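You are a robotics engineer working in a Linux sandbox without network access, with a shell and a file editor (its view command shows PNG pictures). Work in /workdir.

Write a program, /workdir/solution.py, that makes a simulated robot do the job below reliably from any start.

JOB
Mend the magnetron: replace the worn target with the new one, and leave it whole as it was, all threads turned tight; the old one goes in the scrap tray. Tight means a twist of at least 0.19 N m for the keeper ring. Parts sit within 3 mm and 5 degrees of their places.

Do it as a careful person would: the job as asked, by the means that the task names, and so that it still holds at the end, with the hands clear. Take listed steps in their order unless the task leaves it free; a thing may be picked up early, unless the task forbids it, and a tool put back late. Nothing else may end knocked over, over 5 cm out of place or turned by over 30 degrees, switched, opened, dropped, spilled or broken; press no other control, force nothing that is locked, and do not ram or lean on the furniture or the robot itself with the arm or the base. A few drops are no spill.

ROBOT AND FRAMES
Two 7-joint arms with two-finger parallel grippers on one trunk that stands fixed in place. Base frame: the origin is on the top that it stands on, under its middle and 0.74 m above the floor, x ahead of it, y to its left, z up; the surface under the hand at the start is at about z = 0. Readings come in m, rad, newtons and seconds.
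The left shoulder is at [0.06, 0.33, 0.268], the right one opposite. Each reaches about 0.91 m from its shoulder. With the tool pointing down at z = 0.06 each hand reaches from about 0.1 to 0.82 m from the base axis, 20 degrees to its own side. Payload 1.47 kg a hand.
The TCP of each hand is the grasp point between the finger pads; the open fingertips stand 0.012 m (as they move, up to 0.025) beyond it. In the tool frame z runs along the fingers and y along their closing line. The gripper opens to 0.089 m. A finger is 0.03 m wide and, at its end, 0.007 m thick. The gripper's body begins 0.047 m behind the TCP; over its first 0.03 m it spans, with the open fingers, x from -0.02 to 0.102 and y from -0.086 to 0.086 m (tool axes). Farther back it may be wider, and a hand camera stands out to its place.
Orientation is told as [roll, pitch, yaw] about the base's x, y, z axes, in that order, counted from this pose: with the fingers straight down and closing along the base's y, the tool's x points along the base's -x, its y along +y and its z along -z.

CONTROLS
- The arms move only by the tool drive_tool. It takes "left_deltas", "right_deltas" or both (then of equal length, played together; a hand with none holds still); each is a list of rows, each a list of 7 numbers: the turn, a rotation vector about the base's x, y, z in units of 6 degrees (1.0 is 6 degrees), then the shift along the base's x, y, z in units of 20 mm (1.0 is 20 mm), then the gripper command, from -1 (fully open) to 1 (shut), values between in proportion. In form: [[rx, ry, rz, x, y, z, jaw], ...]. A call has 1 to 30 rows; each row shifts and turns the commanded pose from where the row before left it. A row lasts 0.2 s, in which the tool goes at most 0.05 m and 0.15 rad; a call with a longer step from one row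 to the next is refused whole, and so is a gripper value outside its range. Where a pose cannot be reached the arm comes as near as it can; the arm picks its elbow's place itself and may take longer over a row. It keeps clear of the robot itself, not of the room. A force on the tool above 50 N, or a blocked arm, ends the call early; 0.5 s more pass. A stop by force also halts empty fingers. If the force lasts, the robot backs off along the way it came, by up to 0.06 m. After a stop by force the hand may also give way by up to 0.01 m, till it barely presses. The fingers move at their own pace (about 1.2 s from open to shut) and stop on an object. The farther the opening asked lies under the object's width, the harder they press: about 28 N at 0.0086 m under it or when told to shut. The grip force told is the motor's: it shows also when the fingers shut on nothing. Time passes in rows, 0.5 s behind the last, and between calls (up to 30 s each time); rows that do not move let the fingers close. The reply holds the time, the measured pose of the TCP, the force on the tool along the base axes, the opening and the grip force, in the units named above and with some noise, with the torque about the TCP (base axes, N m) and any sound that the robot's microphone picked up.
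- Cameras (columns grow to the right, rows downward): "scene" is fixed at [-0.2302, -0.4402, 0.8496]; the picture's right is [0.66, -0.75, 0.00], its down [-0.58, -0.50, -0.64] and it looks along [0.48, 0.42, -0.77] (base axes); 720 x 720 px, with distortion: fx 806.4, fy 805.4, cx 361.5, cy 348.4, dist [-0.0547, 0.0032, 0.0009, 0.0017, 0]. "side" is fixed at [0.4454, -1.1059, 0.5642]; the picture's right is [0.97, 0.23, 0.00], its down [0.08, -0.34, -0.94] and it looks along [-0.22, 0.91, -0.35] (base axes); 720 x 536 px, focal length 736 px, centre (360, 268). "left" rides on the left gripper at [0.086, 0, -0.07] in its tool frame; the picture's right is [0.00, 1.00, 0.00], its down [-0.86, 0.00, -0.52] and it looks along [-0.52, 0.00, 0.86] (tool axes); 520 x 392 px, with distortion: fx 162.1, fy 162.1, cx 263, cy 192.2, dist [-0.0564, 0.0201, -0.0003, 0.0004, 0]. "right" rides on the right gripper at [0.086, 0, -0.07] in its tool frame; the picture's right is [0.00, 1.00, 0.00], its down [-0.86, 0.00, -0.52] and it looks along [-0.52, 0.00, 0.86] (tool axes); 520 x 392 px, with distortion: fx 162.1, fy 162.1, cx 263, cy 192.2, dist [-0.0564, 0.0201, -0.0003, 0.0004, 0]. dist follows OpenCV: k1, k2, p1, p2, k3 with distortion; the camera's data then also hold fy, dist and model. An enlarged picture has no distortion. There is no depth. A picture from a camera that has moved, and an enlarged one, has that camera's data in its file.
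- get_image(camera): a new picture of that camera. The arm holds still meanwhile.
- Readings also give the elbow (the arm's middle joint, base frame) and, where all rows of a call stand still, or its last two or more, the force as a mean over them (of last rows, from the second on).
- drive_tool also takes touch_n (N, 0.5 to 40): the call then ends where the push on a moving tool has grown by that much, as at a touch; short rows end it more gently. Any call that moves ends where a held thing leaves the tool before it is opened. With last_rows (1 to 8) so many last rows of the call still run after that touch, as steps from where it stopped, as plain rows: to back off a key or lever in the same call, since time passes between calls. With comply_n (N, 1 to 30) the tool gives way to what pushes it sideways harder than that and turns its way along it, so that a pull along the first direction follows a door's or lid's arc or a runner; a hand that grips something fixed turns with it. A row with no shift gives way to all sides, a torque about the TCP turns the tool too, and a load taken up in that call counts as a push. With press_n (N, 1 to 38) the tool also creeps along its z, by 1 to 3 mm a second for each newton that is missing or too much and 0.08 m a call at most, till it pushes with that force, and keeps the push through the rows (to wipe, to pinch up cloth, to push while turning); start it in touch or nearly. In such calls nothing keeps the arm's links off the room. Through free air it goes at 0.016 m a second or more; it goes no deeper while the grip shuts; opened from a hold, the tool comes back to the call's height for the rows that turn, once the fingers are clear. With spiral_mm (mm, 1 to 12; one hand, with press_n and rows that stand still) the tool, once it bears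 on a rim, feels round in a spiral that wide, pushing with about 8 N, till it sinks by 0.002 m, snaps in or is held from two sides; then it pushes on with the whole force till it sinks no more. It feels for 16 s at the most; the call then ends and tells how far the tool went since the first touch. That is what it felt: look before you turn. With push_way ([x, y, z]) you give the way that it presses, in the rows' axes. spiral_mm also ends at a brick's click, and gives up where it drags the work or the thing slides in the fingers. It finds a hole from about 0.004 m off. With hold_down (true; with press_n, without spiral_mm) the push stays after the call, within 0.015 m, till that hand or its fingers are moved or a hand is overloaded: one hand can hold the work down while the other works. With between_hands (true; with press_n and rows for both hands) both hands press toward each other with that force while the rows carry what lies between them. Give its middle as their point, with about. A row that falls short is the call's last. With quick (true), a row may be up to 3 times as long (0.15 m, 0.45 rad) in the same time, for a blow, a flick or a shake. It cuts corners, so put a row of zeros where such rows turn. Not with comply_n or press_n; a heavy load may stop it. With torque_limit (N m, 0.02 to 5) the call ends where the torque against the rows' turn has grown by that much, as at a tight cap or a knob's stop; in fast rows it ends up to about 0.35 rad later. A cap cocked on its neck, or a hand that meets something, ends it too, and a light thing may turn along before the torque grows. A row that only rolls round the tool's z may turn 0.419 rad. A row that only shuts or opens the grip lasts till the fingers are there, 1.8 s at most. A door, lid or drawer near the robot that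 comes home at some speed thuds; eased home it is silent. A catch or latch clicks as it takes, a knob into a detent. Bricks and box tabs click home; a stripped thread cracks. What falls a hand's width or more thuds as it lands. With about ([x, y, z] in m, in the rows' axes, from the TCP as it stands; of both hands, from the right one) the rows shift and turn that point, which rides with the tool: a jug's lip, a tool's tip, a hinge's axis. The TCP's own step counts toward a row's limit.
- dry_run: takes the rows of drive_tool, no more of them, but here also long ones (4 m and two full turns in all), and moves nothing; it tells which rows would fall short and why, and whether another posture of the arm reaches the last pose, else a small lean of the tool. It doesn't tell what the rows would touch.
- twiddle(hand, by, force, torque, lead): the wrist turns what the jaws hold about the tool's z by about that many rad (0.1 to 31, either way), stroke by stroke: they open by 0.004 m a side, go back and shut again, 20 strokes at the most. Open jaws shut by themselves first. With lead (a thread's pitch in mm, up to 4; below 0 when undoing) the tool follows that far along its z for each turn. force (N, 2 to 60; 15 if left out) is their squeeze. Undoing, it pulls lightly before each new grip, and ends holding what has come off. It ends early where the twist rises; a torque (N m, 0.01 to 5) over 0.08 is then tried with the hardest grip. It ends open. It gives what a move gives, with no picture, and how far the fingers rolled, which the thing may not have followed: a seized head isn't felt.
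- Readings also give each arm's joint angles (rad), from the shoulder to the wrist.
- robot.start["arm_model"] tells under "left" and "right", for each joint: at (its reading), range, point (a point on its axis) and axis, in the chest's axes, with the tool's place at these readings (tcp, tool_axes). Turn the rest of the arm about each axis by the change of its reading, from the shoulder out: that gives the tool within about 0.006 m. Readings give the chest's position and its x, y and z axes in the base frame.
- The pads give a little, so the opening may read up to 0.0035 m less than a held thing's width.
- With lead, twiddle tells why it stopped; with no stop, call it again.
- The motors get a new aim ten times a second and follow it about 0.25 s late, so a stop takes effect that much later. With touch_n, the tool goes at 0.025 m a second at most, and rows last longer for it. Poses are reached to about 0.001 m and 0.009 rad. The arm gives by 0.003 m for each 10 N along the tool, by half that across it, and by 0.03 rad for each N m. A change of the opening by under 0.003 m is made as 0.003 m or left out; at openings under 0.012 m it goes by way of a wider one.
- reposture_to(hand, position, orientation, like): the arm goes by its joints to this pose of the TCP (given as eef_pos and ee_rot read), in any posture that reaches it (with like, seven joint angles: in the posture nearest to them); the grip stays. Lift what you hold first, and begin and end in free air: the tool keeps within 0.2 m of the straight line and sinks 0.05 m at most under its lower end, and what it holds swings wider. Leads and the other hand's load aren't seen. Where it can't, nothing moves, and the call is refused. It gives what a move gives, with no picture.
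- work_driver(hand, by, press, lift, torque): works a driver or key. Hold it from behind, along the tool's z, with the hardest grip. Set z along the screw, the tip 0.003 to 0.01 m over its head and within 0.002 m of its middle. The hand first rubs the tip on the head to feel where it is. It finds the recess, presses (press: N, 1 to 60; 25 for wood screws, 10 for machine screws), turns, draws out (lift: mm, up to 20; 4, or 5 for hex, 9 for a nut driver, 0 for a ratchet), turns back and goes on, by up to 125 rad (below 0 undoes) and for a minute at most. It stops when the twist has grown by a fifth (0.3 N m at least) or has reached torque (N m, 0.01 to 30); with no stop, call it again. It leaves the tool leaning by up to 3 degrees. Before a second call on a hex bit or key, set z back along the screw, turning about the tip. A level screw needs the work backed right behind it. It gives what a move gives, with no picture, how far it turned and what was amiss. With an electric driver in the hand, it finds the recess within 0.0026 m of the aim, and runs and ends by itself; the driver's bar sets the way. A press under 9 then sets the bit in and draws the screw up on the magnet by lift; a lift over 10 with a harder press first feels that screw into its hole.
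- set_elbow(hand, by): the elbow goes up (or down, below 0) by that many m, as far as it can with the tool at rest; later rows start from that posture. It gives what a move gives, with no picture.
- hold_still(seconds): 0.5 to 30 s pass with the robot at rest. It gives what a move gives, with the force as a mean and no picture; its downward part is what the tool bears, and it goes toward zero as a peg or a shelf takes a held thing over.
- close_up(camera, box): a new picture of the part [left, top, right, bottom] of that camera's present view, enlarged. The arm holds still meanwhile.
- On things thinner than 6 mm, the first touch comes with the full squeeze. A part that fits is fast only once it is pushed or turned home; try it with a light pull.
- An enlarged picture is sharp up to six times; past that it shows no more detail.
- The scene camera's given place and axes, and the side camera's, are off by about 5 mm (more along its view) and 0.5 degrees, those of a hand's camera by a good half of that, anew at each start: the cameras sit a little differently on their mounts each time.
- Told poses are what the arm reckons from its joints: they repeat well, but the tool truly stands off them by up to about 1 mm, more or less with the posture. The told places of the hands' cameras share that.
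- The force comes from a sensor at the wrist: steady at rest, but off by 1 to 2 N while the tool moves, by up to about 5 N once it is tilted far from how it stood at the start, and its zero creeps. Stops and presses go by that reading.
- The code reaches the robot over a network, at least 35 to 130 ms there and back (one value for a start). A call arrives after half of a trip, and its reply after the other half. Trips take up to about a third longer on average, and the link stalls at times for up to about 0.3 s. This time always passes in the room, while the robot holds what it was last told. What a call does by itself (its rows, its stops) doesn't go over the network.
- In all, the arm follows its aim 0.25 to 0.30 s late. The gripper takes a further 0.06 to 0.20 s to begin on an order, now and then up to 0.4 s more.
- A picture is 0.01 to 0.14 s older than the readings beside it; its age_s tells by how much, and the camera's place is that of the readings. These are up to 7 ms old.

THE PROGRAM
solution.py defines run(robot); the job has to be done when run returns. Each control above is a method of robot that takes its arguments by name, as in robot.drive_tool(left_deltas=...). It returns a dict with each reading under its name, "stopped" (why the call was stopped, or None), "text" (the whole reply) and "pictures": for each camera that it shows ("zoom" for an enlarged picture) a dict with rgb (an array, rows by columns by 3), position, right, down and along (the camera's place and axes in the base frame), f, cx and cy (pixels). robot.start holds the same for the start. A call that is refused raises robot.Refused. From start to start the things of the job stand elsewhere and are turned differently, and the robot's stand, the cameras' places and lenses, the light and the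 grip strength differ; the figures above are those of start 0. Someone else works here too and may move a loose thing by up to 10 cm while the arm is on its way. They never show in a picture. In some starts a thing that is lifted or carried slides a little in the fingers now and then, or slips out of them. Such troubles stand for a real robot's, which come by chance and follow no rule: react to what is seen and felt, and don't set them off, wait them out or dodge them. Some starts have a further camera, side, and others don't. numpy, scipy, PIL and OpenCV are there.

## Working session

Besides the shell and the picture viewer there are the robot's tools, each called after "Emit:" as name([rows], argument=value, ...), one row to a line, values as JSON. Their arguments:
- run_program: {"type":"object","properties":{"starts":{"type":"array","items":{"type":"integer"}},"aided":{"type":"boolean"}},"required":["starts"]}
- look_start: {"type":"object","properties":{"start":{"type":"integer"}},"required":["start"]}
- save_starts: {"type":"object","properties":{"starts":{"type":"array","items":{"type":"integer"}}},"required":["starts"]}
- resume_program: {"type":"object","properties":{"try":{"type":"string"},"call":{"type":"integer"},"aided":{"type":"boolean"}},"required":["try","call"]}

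Start 0 reads:
clock: 0.0
left_eef_pos: [0.3683, 0.1344, 0.3376]
left_ee_rot: [0.0, 0.002, 0.005]
left_ft_force: [0.0, 0.0, 0.0]
left_torque: [0.0, 0.0, 0.0]
left_width: 0.0887
left_finger_force: 0.0
left_joint angles: [1.068, -0.424, -0.4, 2.103, -0.161, 1.435, -2.414]
left_elbow: [0.041, 0.407, 0.5549]
right_eef_pos: [0.3258, -0.2169, 0.371]
right_ee_rot: [0.0, 0.0, 0.002]
right_ft_force: [0.1, 0.1, -0.1]
right_torque: [-0.01, 0.02, 0.0]
right_width: 0.0887
right_finger_force: 0.0
right_joint angles: [1.08, -0.717, -0.424, 2.173, -0.274, 1.637, -2.409]
right_elbow: [0.0061, -0.4782, 0.5201]
chest position: [-0.0002, 0.0001, 0.268]
chest axes: [[1.0, 0.0004, 0.0], [-0.0004, 1.0, 0.0], [0.0, 0.0, 1.0]]
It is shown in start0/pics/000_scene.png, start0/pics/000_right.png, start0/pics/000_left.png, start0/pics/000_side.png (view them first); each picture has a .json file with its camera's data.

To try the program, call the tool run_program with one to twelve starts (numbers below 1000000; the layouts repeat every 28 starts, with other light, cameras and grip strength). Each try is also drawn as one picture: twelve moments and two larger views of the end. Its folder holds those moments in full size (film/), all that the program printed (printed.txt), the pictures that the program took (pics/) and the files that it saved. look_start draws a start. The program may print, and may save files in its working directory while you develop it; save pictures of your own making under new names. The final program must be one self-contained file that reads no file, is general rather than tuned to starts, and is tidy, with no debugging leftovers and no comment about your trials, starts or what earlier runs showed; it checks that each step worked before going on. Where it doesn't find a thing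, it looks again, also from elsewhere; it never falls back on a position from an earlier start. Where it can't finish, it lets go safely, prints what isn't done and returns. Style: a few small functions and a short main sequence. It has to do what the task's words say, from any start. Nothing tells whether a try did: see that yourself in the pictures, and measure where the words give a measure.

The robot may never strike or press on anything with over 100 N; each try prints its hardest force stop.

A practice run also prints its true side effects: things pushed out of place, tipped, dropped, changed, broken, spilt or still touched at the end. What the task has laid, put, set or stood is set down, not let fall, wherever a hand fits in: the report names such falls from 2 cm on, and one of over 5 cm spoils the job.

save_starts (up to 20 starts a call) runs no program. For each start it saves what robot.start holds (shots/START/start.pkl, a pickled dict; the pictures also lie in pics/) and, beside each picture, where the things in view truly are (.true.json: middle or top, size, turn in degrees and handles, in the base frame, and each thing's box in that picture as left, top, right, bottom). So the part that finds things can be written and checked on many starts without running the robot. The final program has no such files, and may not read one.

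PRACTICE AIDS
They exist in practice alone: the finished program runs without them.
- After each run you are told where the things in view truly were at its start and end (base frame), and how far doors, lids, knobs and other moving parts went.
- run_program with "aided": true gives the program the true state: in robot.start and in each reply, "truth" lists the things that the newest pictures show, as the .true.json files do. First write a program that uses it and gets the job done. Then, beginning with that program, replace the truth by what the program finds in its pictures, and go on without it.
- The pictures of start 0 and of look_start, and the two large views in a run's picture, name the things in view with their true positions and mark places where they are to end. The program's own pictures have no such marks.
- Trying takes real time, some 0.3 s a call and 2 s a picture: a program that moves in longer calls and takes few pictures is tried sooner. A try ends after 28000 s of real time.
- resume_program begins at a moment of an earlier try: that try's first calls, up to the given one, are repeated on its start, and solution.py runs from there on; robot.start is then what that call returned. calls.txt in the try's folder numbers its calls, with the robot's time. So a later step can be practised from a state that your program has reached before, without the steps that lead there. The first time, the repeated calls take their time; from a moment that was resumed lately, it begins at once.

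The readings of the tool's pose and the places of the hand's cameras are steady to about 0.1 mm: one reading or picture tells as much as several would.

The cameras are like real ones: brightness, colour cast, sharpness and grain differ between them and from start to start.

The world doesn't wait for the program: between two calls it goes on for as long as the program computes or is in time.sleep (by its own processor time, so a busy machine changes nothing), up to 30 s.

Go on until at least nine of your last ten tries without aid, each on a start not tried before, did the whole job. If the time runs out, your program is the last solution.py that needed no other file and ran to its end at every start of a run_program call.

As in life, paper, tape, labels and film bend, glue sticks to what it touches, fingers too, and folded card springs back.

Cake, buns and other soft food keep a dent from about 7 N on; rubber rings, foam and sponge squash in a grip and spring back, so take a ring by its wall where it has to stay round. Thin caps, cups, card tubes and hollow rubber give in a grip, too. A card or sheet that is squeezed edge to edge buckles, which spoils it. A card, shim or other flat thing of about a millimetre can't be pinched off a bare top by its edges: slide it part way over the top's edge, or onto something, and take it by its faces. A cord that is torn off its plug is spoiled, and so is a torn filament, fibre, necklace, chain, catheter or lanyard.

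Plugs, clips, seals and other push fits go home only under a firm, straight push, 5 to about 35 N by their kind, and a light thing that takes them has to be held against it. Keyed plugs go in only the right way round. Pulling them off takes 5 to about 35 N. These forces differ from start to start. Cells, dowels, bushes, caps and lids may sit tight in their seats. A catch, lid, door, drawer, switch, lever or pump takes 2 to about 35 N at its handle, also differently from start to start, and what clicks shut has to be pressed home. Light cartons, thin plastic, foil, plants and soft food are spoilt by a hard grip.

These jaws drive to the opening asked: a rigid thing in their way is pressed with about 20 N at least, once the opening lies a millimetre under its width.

```bash
cd /workdir; ls -laR . | head -60; for f in start0/pics/*.json; do echo $f; cat $f; echo; done; nproc; free -g
```

```text
.:
total 16
drwxr-xr-x  4 agent agent 4096 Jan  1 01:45 .
drwxr-xr-x 22 root  root  4096 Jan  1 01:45 ..
drwxr-xr-x  2 agent agent 4096 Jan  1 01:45 pics
drwxr-xr-x  3 agent agent 4096 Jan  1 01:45 start0

./pics:
total 8
drwxr-xr-x 2 agent agent 4096 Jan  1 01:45 .
drwxr-xr-x 4 agent agent 4096 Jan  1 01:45 ..

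./start0:
total 12
drwxr-xr-x 3 agent agent 4096 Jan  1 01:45 .
drwxr-xr-x 4 agent agent 4096 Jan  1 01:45 ..
drwxr-xr-x 2 agent agent 4096 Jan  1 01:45 pics

./start0/pics:
total 1948
drwxr-xr-x 2 agent agent   4096 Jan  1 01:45 .
drwxr-xr-x 3 agent agent   4096 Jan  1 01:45 ..
-rw-r--r-- 1 agent agent    270 Jan  1  1970 000_left.json
-rw-r--r-- 1 agent agent 290812 Jan  1  1970 000_left.png
-rw-r--r-- 1 agent agent    274 Jan  1  1970 000_right.json
-rw-r--r-- 1 agent agent 299329 Jan  1  1970 000_right.png
-rw-r--r-- 1 agent agent    277 Jan  1  1970 000_scene.json
-rw-r--r-- 1 agent agent 749699 Jan  1  1970 000_scene.png
-rw-r--r-- 1 agent agent    196 Jan  1  1970 000_side.json
-rw-r--r-- 1 agent agent 618585 Jan  1  1970 000_side.png
start0/pics/000_left.json
{"position": [0.2821, 0.1345, 0.4084], "right": [-0.0052, 1.0, -0.0], "down": [0.8566, 0.0045, 0.516], "along": [0.516, 0.0027, -0.8566], "f": 162.1, "cx": 263.0, "cy": 192.2, "fy": 162.1, "dist": [-0.0564, 0.0201, -0.0003, 0.0004, 0], "model": "radial", "age_s": 0.046}
start0/pics/000_right.json
{"position": [0.2394, -0.2175, 0.4413], "right": [-0.002, 1.0, 0.0007], "down": [0.8558, 0.0014, 0.5174], "along": [0.5174, 0.0017, -0.8558], "f": 162.1, "cx": 263.0, "cy": 192.2, "fy": 162.1, "dist": [-0.0564, 0.0201, -0.0003, 0.0004, 0], "model": "radial", "age_s": 0.027}
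start0/pics/000_scene.json
{"position": [-0.2302, -0.4402, 0.8496], "right": [0.6559, -0.7549, 0.0], "down": [-0.5808, -0.5046, -0.6388], "along": [0.4822, 0.419, -0.7694], "f": 806.4, "cx": 361.5, "cy": 348.4, "fy": 805.4, "dist": [-0.0547, 0.0032, 0.0009, 0.0017, 0], "model": "radial", "age_s": 0.042}
start0/pics/000_side.json
{"position": [0.4454, -1.1059, 0.5642], "right": [0.9727, 0.2319, 0.0], "down": [0.0807, -0.3382, -0.9376], "along": [-0.2175, 0.912, -0.3477], "f": 736.3, "cx": 360.0, "cy": 268.0, "age_s": 0.05}
2
               total        used        free      shared  buff/cache   available
Mem:               3           0           3           0           0           3
Swap:              0           0           0
```

View /workdir/start0/pics/000_scene.png

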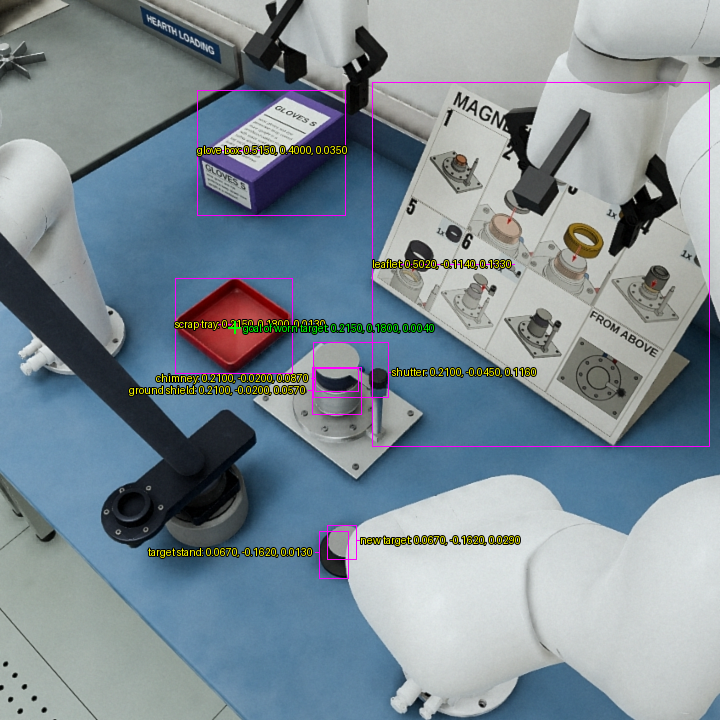

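View /workdir/start0/pics/000_right.png

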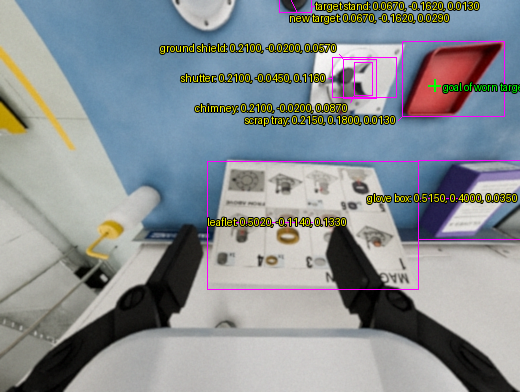

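View /workdir/start0/pics/000_left.png

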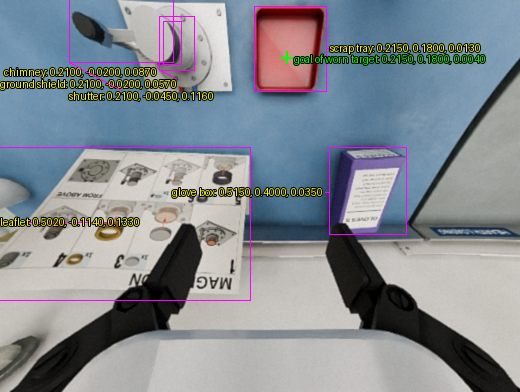

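View /workdir/start0/pics/000_side.png

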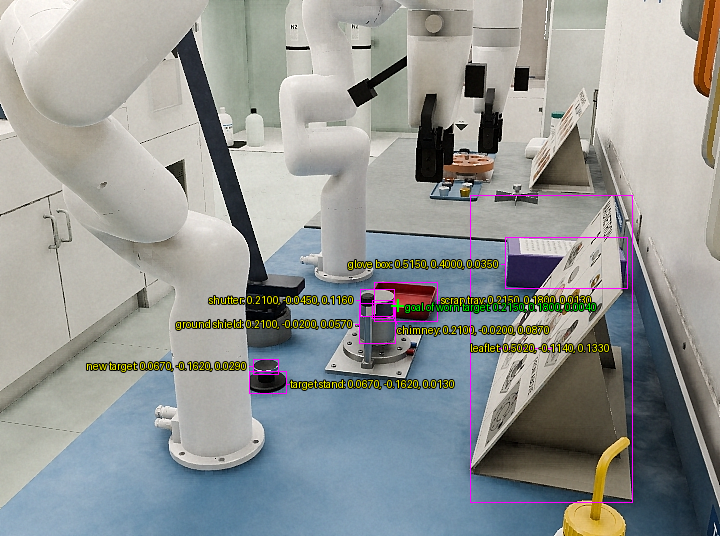

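Emit:
save_starts(starts=[0,1,2,3,4,5,6,7,8,9,10,11,12,13])

```text
shots/0: start.pkl, pics/000_scene.true.json, pics/000_right.true.json, pics/000_left.true.json, pics/000_side.true.json
shots/1: start.pkl, pics/000_scene.true.json, pics/000_right.true.json, pics/000_left.true.json, pics/000_side.true.json
shots/2: start.pkl, pics/000_scene.true.json, pics/000_right.true.json, pics/000_left.true.json, pics/000_side.true.json
shots/3: start.pkl, pics/000_scene.true.json, pics/000_right.true.json, pics/000_left.true.json, pics/000_side.true.json
shots/4: start.pkl, pics/000_scene.true.json, pics/000_right.true.json, pics/000_left.true.json, pics/000_side.true.json
shots/5: start.pkl, pics/000_scene.true.json, pics/000_right.true.json, pics/000_left.true.json, pics/000_side.true.json
shots/6: start.pkl, pics/000_scene.true.json, pics/000_right.true.json, pics/000_left.true.json, pics/000_side.true.json
shots/7: start.pkl, pics/000_scene.true.json, pics/000_right.true.json, pics/000_left.true.json, pics/000_side.true.json
shots/8: start.pkl, pics/000_scene.true.json, pics/000_right.true.json, pics/000_left.true.json, pics/000_side.true.json
shots/9: start.pkl, pics/000_scene.true.json, pics/000_right.true.json, pics/000_left.true.json, pics/000_side.true.json
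shots/10: start.pkl, pics/000_scene.true.json, pics/000_right.true.json, pics/000_left.true.json, pics/000_side.true.json
shots/11: start.pkl, pics/000_scene.true.json, pics/000_right.true.json, pics/000_left.true.json, pics/000_side.true.json
shots/12: start.pkl, pics/000_scene.true.json, pics/000_right.true.json, pics/000_left.true.json, pics/000_side.true.json
shots/13: start.pkl, pics/000_scene.true.json, pics/000_right.true.json, pics/000_left.true.json, pics/000_side.true.json
```

```bash
cd /workdir; ls -R shots | head -40; for f in shots/0/pics/*.true.json; do echo $f; cat $f; echo; done
```

```text
shots:
0
1
10
11
12
13
2
3
4
5
6
7
8
9

shots/0:
pics
start.pkl

shots/0/pics:
000_left.json
000_left.png
000_left.true.json
000_right.json
000_right.png
000_right.true.json
000_scene.json
000_scene.png
000_scene.true.json
000_side.json
000_side.png
000_side.true.json

shots/1:
pics
start.pkl

shots/1/pics:
000_left.json
shots/0/pics/000_left.true.json
{"time_s": 0.0, "things": [{"name": "new target", "centre": [0.067, -0.162, 0.029], "size": [0.038, 0.038, 0.006], "yaw": -67.0, "tilt": 0, "foot_top_z": [0.026, 0.032]}, {"name": "chimney", "centre": [0.21, -0.02, 0.087], "size": [0.052, 0.052, 0.024], "yaw": -90.0, "tilt": 0, "foot_top_z": [0.075, 0.099], "box": [163, 21, 181, 64]}, {"name": "ground shield", "centre": [0.21, -0.02, 0.057], "size": [0.059, 0.059, 0.05], "yaw": -90.0, "tilt": 0, "foot_top_z": [0.032, 0.082], "box": [159, 16, 194, 70]}, {"name": "shutter", "centre": [0.21, -0.045, 0.116], "size": [0.107, 0.056, 0.03], "yaw": -90.0, "tilt": 0, "foot_top_z": [0.101, 0.131], "box": [69, -1, 173, 62]}, {"name": "head scrap", "top": [0.215, 0.18, 0.004], "size": [0.114, 0.114], "yaw": -90.0}, {"name": "leaflet", "centre": [0.502, -0.114, 0.133], "size": [0.42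, 0.193, 0.265], "yaw": -93.0, "tilt": 0, "foot_top_z": [0.0, 0.265], "box": [-26, 147, 250, 300]}, {"name": "scrap tray", "centre": [0.215, 0.18, 0.013], "size": [0.12, 0.12, 0.025], "yaw": -90.0, "tilt": 0, "foot_top_z": [0.0, 0.025], "box": [254, 6, 326, 91]}, {"name": "glove box", "centre": [0.515, 0.4, 0.035], "size": [0.12, 0.23, 0.07], "yaw": -86.0, "tilt": 0, "foot_top_z": [0.0, 0.07], "box": [329, 147, 406, 234]}, {"name": "target stand", "centre": [0.067, -0.162, 0.013], "size": [0.06, 0.06, 0.026], "yaw": -67.0, "tilt": 0, "foot_top_z": [0.0, 0.026]}]}
shots/0/pics/000_right.true.json
{"time_s": 0.0, "things": [{"name": "new target", "centre": [0.067, -0.162, 0.029], "size": [0.038, 0.038, 0.006], "yaw": -67.0, "tilt": 0, "foot_top_z": [0.026, 0.032], "box": [289, -11, 305, -4]}, {"name": "chimney", "centre": [0.21, -0.02, 0.087], "size": [0.052, 0.052, 0.024], "yaw": -90.0, "tilt": 0, "foot_top_z": [0.075, 0.099], "box": [354, 62, 372, 95]}, {"name": "ground shield", "centre": [0.21, -0.02, 0.057], "size": [0.059, 0.059, 0.05], "yaw": -90.0, "tilt": 0, "foot_top_z": [0.032, 0.082], "box": [343, 59, 376, 98]}, {"name": "shutter", "centre": [0.21, -0.045, 0.116], "size": [0.107, 0.056, 0.03], "yaw": -90.0, "tilt": 0, "foot_top_z": [0.101, 0.131], "box": [332, 57, 396, 97]}, {"name": "head scrap", "top": [0.215, 0.18, 0.004], "size": [0.114, 0.114], "yaw": -90.0}, {"name": "leaflet", "centre": [0.502, -0.114, 0.133], "size": [0.42, 0.193, 0.265], "yaw": -93.0, "tilt": 0, "foot_top_z": [0.0, 0.265], "box": [207, 161, 418, 289]}, {"name": "scrap tray", "centre": [0.215, 0.18, 0.013], "size": [0.12, 0.12, 0.025], "yaw": -90.0, "tilt": 0, "foot_top_z": [0.0, 0.025], "box": [402, 41, 504, 116]}, {"name": "glove box", "centre": [0.515, 0.4, 0.035], "size": [0.12, 0.23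, 0.07], "yaw": -86.0, "tilt": 0, "foot_top_z": [0.0, 0.07], "box": [418, 160, 541, 239]}, {"name": "target stand", "centre": [0.067, -0.162, 0.013], "size": [0.06, 0.06, 0.026], "yaw": -67.0, "tilt": 0, "foot_top_z": [0.0, 0.026], "box": [279, -11, 311, 12]}]}
shots/0/pics/000_scene.true.json
{"time_s": 0.0, "things": [{"name": "new target", "centre": [0.067, -0.162, 0.029], "size": [0.038, 0.038, 0.006], "yaw": -67.0, "tilt": 0, "foot_top_z": [0.026, 0.032], "box": [327, 525, 356, 559]}, {"name": "chimney", "centre": [0.21, -0.02, 0.087], "size": [0.052, 0.052, 0.024], "yaw": -90.0, "tilt": 0, "foot_top_z": [0.075, 0.099], "box": [315, 368, 358, 391]}, {"name": "ground shield", "centre": [0.21, -0.02, 0.057], "size": [0.059, 0.059, 0.05], "yaw": -90.0, "tilt": 0, "foot_top_z": [0.032, 0.082], "box": [312, 367, 361, 414]}, {"name": "shutter", "centre": [0.21, -0.045, 0.116], "size": [0.107, 0.056, 0.03], "yaw": -90.0, "tilt": 0, "foot_top_z": [0.101, 0.131], "box": [313, 342, 388, 397]}, {"name": "head scrap", "top": [0.215, 0.18, 0.004], "size": [0.114, 0.114], "yaw": -90.0}, {"name": "leaflet", "centre": [0.502, -0.114, 0.133], "size": [0.42, 0.193, 0.265], "yaw": -93.0, "tilt": 0, "foot_top_z": [0.0, 0.265], "box": [372, 82, 709, 446]}, {"name": "scrap tray", "centre": [0.215, 0.18, 0.013], "size": [0.12, 0.12, 0.025], "yaw": -90.0, "tilt": 0, "foot_top_z": [0.0, 0.025], "box": [175, 278, 292, 373]}, {"name": "glove box", "centre": [0.515, 0.4, 0.035], "size": [0.12, 0.23, 0.07], "yaw": -86.0, "tilt": 0, "foot_top_z": [0.0, 0.07], "box": [197, 90, 345, 215]}, {"name": "target stand", "centre": [0.067, -0.162, 0.013], "size": [0.06, 0.06, 0.026], "yaw": -67.0, "tilt": 0, "foot_top_z": [0.0, 0.026], "box": [319, 531, 348, 578]}]}
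shots/0/pics/000_side.true.json
{"time_s": 0.0, "things": [{"name": "new target", "centre": [0.067, -0.162, 0.029], "size": [0.038, 0.038, 0.006], "yaw": -67.0, "tilt": 0, "foot_top_z": [0.026, 0.032], "box": [253, 359, 278, 374]}, {"name": "chimney", "centre": [0.21, -0.02, 0.087], "size": [0.052, 0.052, 0.024], "yaw": -90.0, "tilt": 0, "foot_top_z": [0.075, 0.099], "box": [372, 300, 393, 318]}, {"name": "ground shield", "centre": [0.21, -0.02, 0.057], "size": [0.059, 0.059, 0.05], "yaw": -90.0, "tilt": 0, "foot_top_z": [0.032, 0.082], "box": [359, 303, 395, 343]}, {"name": "shutter", "centre": [0.21, -0.045, 0.116], "size": [0.107, 0.056, 0.03], "yaw": -90.0, "tilt": 0, "foot_top_z": [0.101, 0.131], "box": [360, 289, 394, 316]}, {"name": "head scrap", "top": [0.215, 0.18, 0.004], "size": [0.114, 0.114], "yaw": -90.0}, {"name": "leaflet", "centre": [0.502, -0.114, 0.133], "size": [0.42, 0.193, 0.265], "yaw": -93.0, "tilt": 0, "foot_top_z": [0.0, 0.265], "box": [470, 195, 632, 502]}, {"name": "scrap tray", "centre": [0.215, 0.18, 0.013], "size": [0.12, 0.12, 0.025], "yaw": -90.0, "tilt": 0, "foot_top_z": [0.0, 0.025], "box": [374, 282, 437, 321]}, {"name": "glove box", "centre": [0.515, 0.4, 0.035], "size": [0.12, 0.23, 0.07], "yaw": -86.0, "tilt": 0, "foot_top_z": [0.0, 0.07], "box": [505, 237, 627, 288]}, {"name": "target stand", "centre": [0.067, -0.162, 0.013], "size": [0.06, 0.06, 0.026], "yaw": -67.0, "tilt": 0, "foot_top_z": [0.0, 0.026], "box": [249, 371, 286, 393]}]}
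```

Emit:
save_starts(starts=[14,15,16,17,18,19,20,21,22,23,24,25,26,27])

```text
shots/14: start.pkl, pics/000_scene.true.json, pics/000_right.true.json, pics/000_left.true.json, pics/000_side.true.json
shots/15: start.pkl, pics/000_scene.true.json, pics/000_right.true.json, pics/000_left.true.json, pics/000_side.true.json
shots/16: start.pkl, pics/000_scene.true.json, pics/000_right.true.json, pics/000_left.true.json, pics/000_side.true.json
shots/17: start.pkl, pics/000_scene.true.json, pics/000_right.true.json, pics/000_left.true.json, pics/000_side.true.json
shots/18: start.pkl, pics/000_scene.true.json, pics/000_right.true.json, pics/000_left.true.json, pics/000_side.true.json
shots/19: start.pkl, pics/000_scene.true.json, pics/000_right.true.json, pics/000_left.true.json, pics/000_side.true.json
shots/20: start.pkl, pics/000_scene.true.json, pics/000_right.true.json, pics/000_left.true.json, pics/000_side.true.json
shots/21: start.pkl, pics/000_scene.true.json, pics/000_right.true.json, pics/000_left.true.json, pics/000_side.true.json
shots/22: start.pkl, pics/000_scene.true.json, pics/000_right.true.json, pics/000_left.true.json, pics/000_side.true.json
shots/23: start.pkl, pics/000_scene.true.json, pics/000_right.true.json, pics/000_left.true.json, pics/000_side.true.json
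shots/24: start.pkl, pics/000_scene.true.json, pics/000_right.true.json, pics/000_left.true.json, pics/000_side.true.json
shots/25: start.pkl, pics/000_scene.true.json, pics/000_right.true.json, pics/000_left.true.json, pics/000_side.true.json
shots/26: start.pkl, pics/000_scene.true.json, pics/000_right.true.json, pics/000_left.true.json, pics/000_side.true.json
shots/27: start.pkl, pics/000_scene.true.json, pics/000_right.true.json, pics/000_left.true.json, pics/000_side.true.json
```

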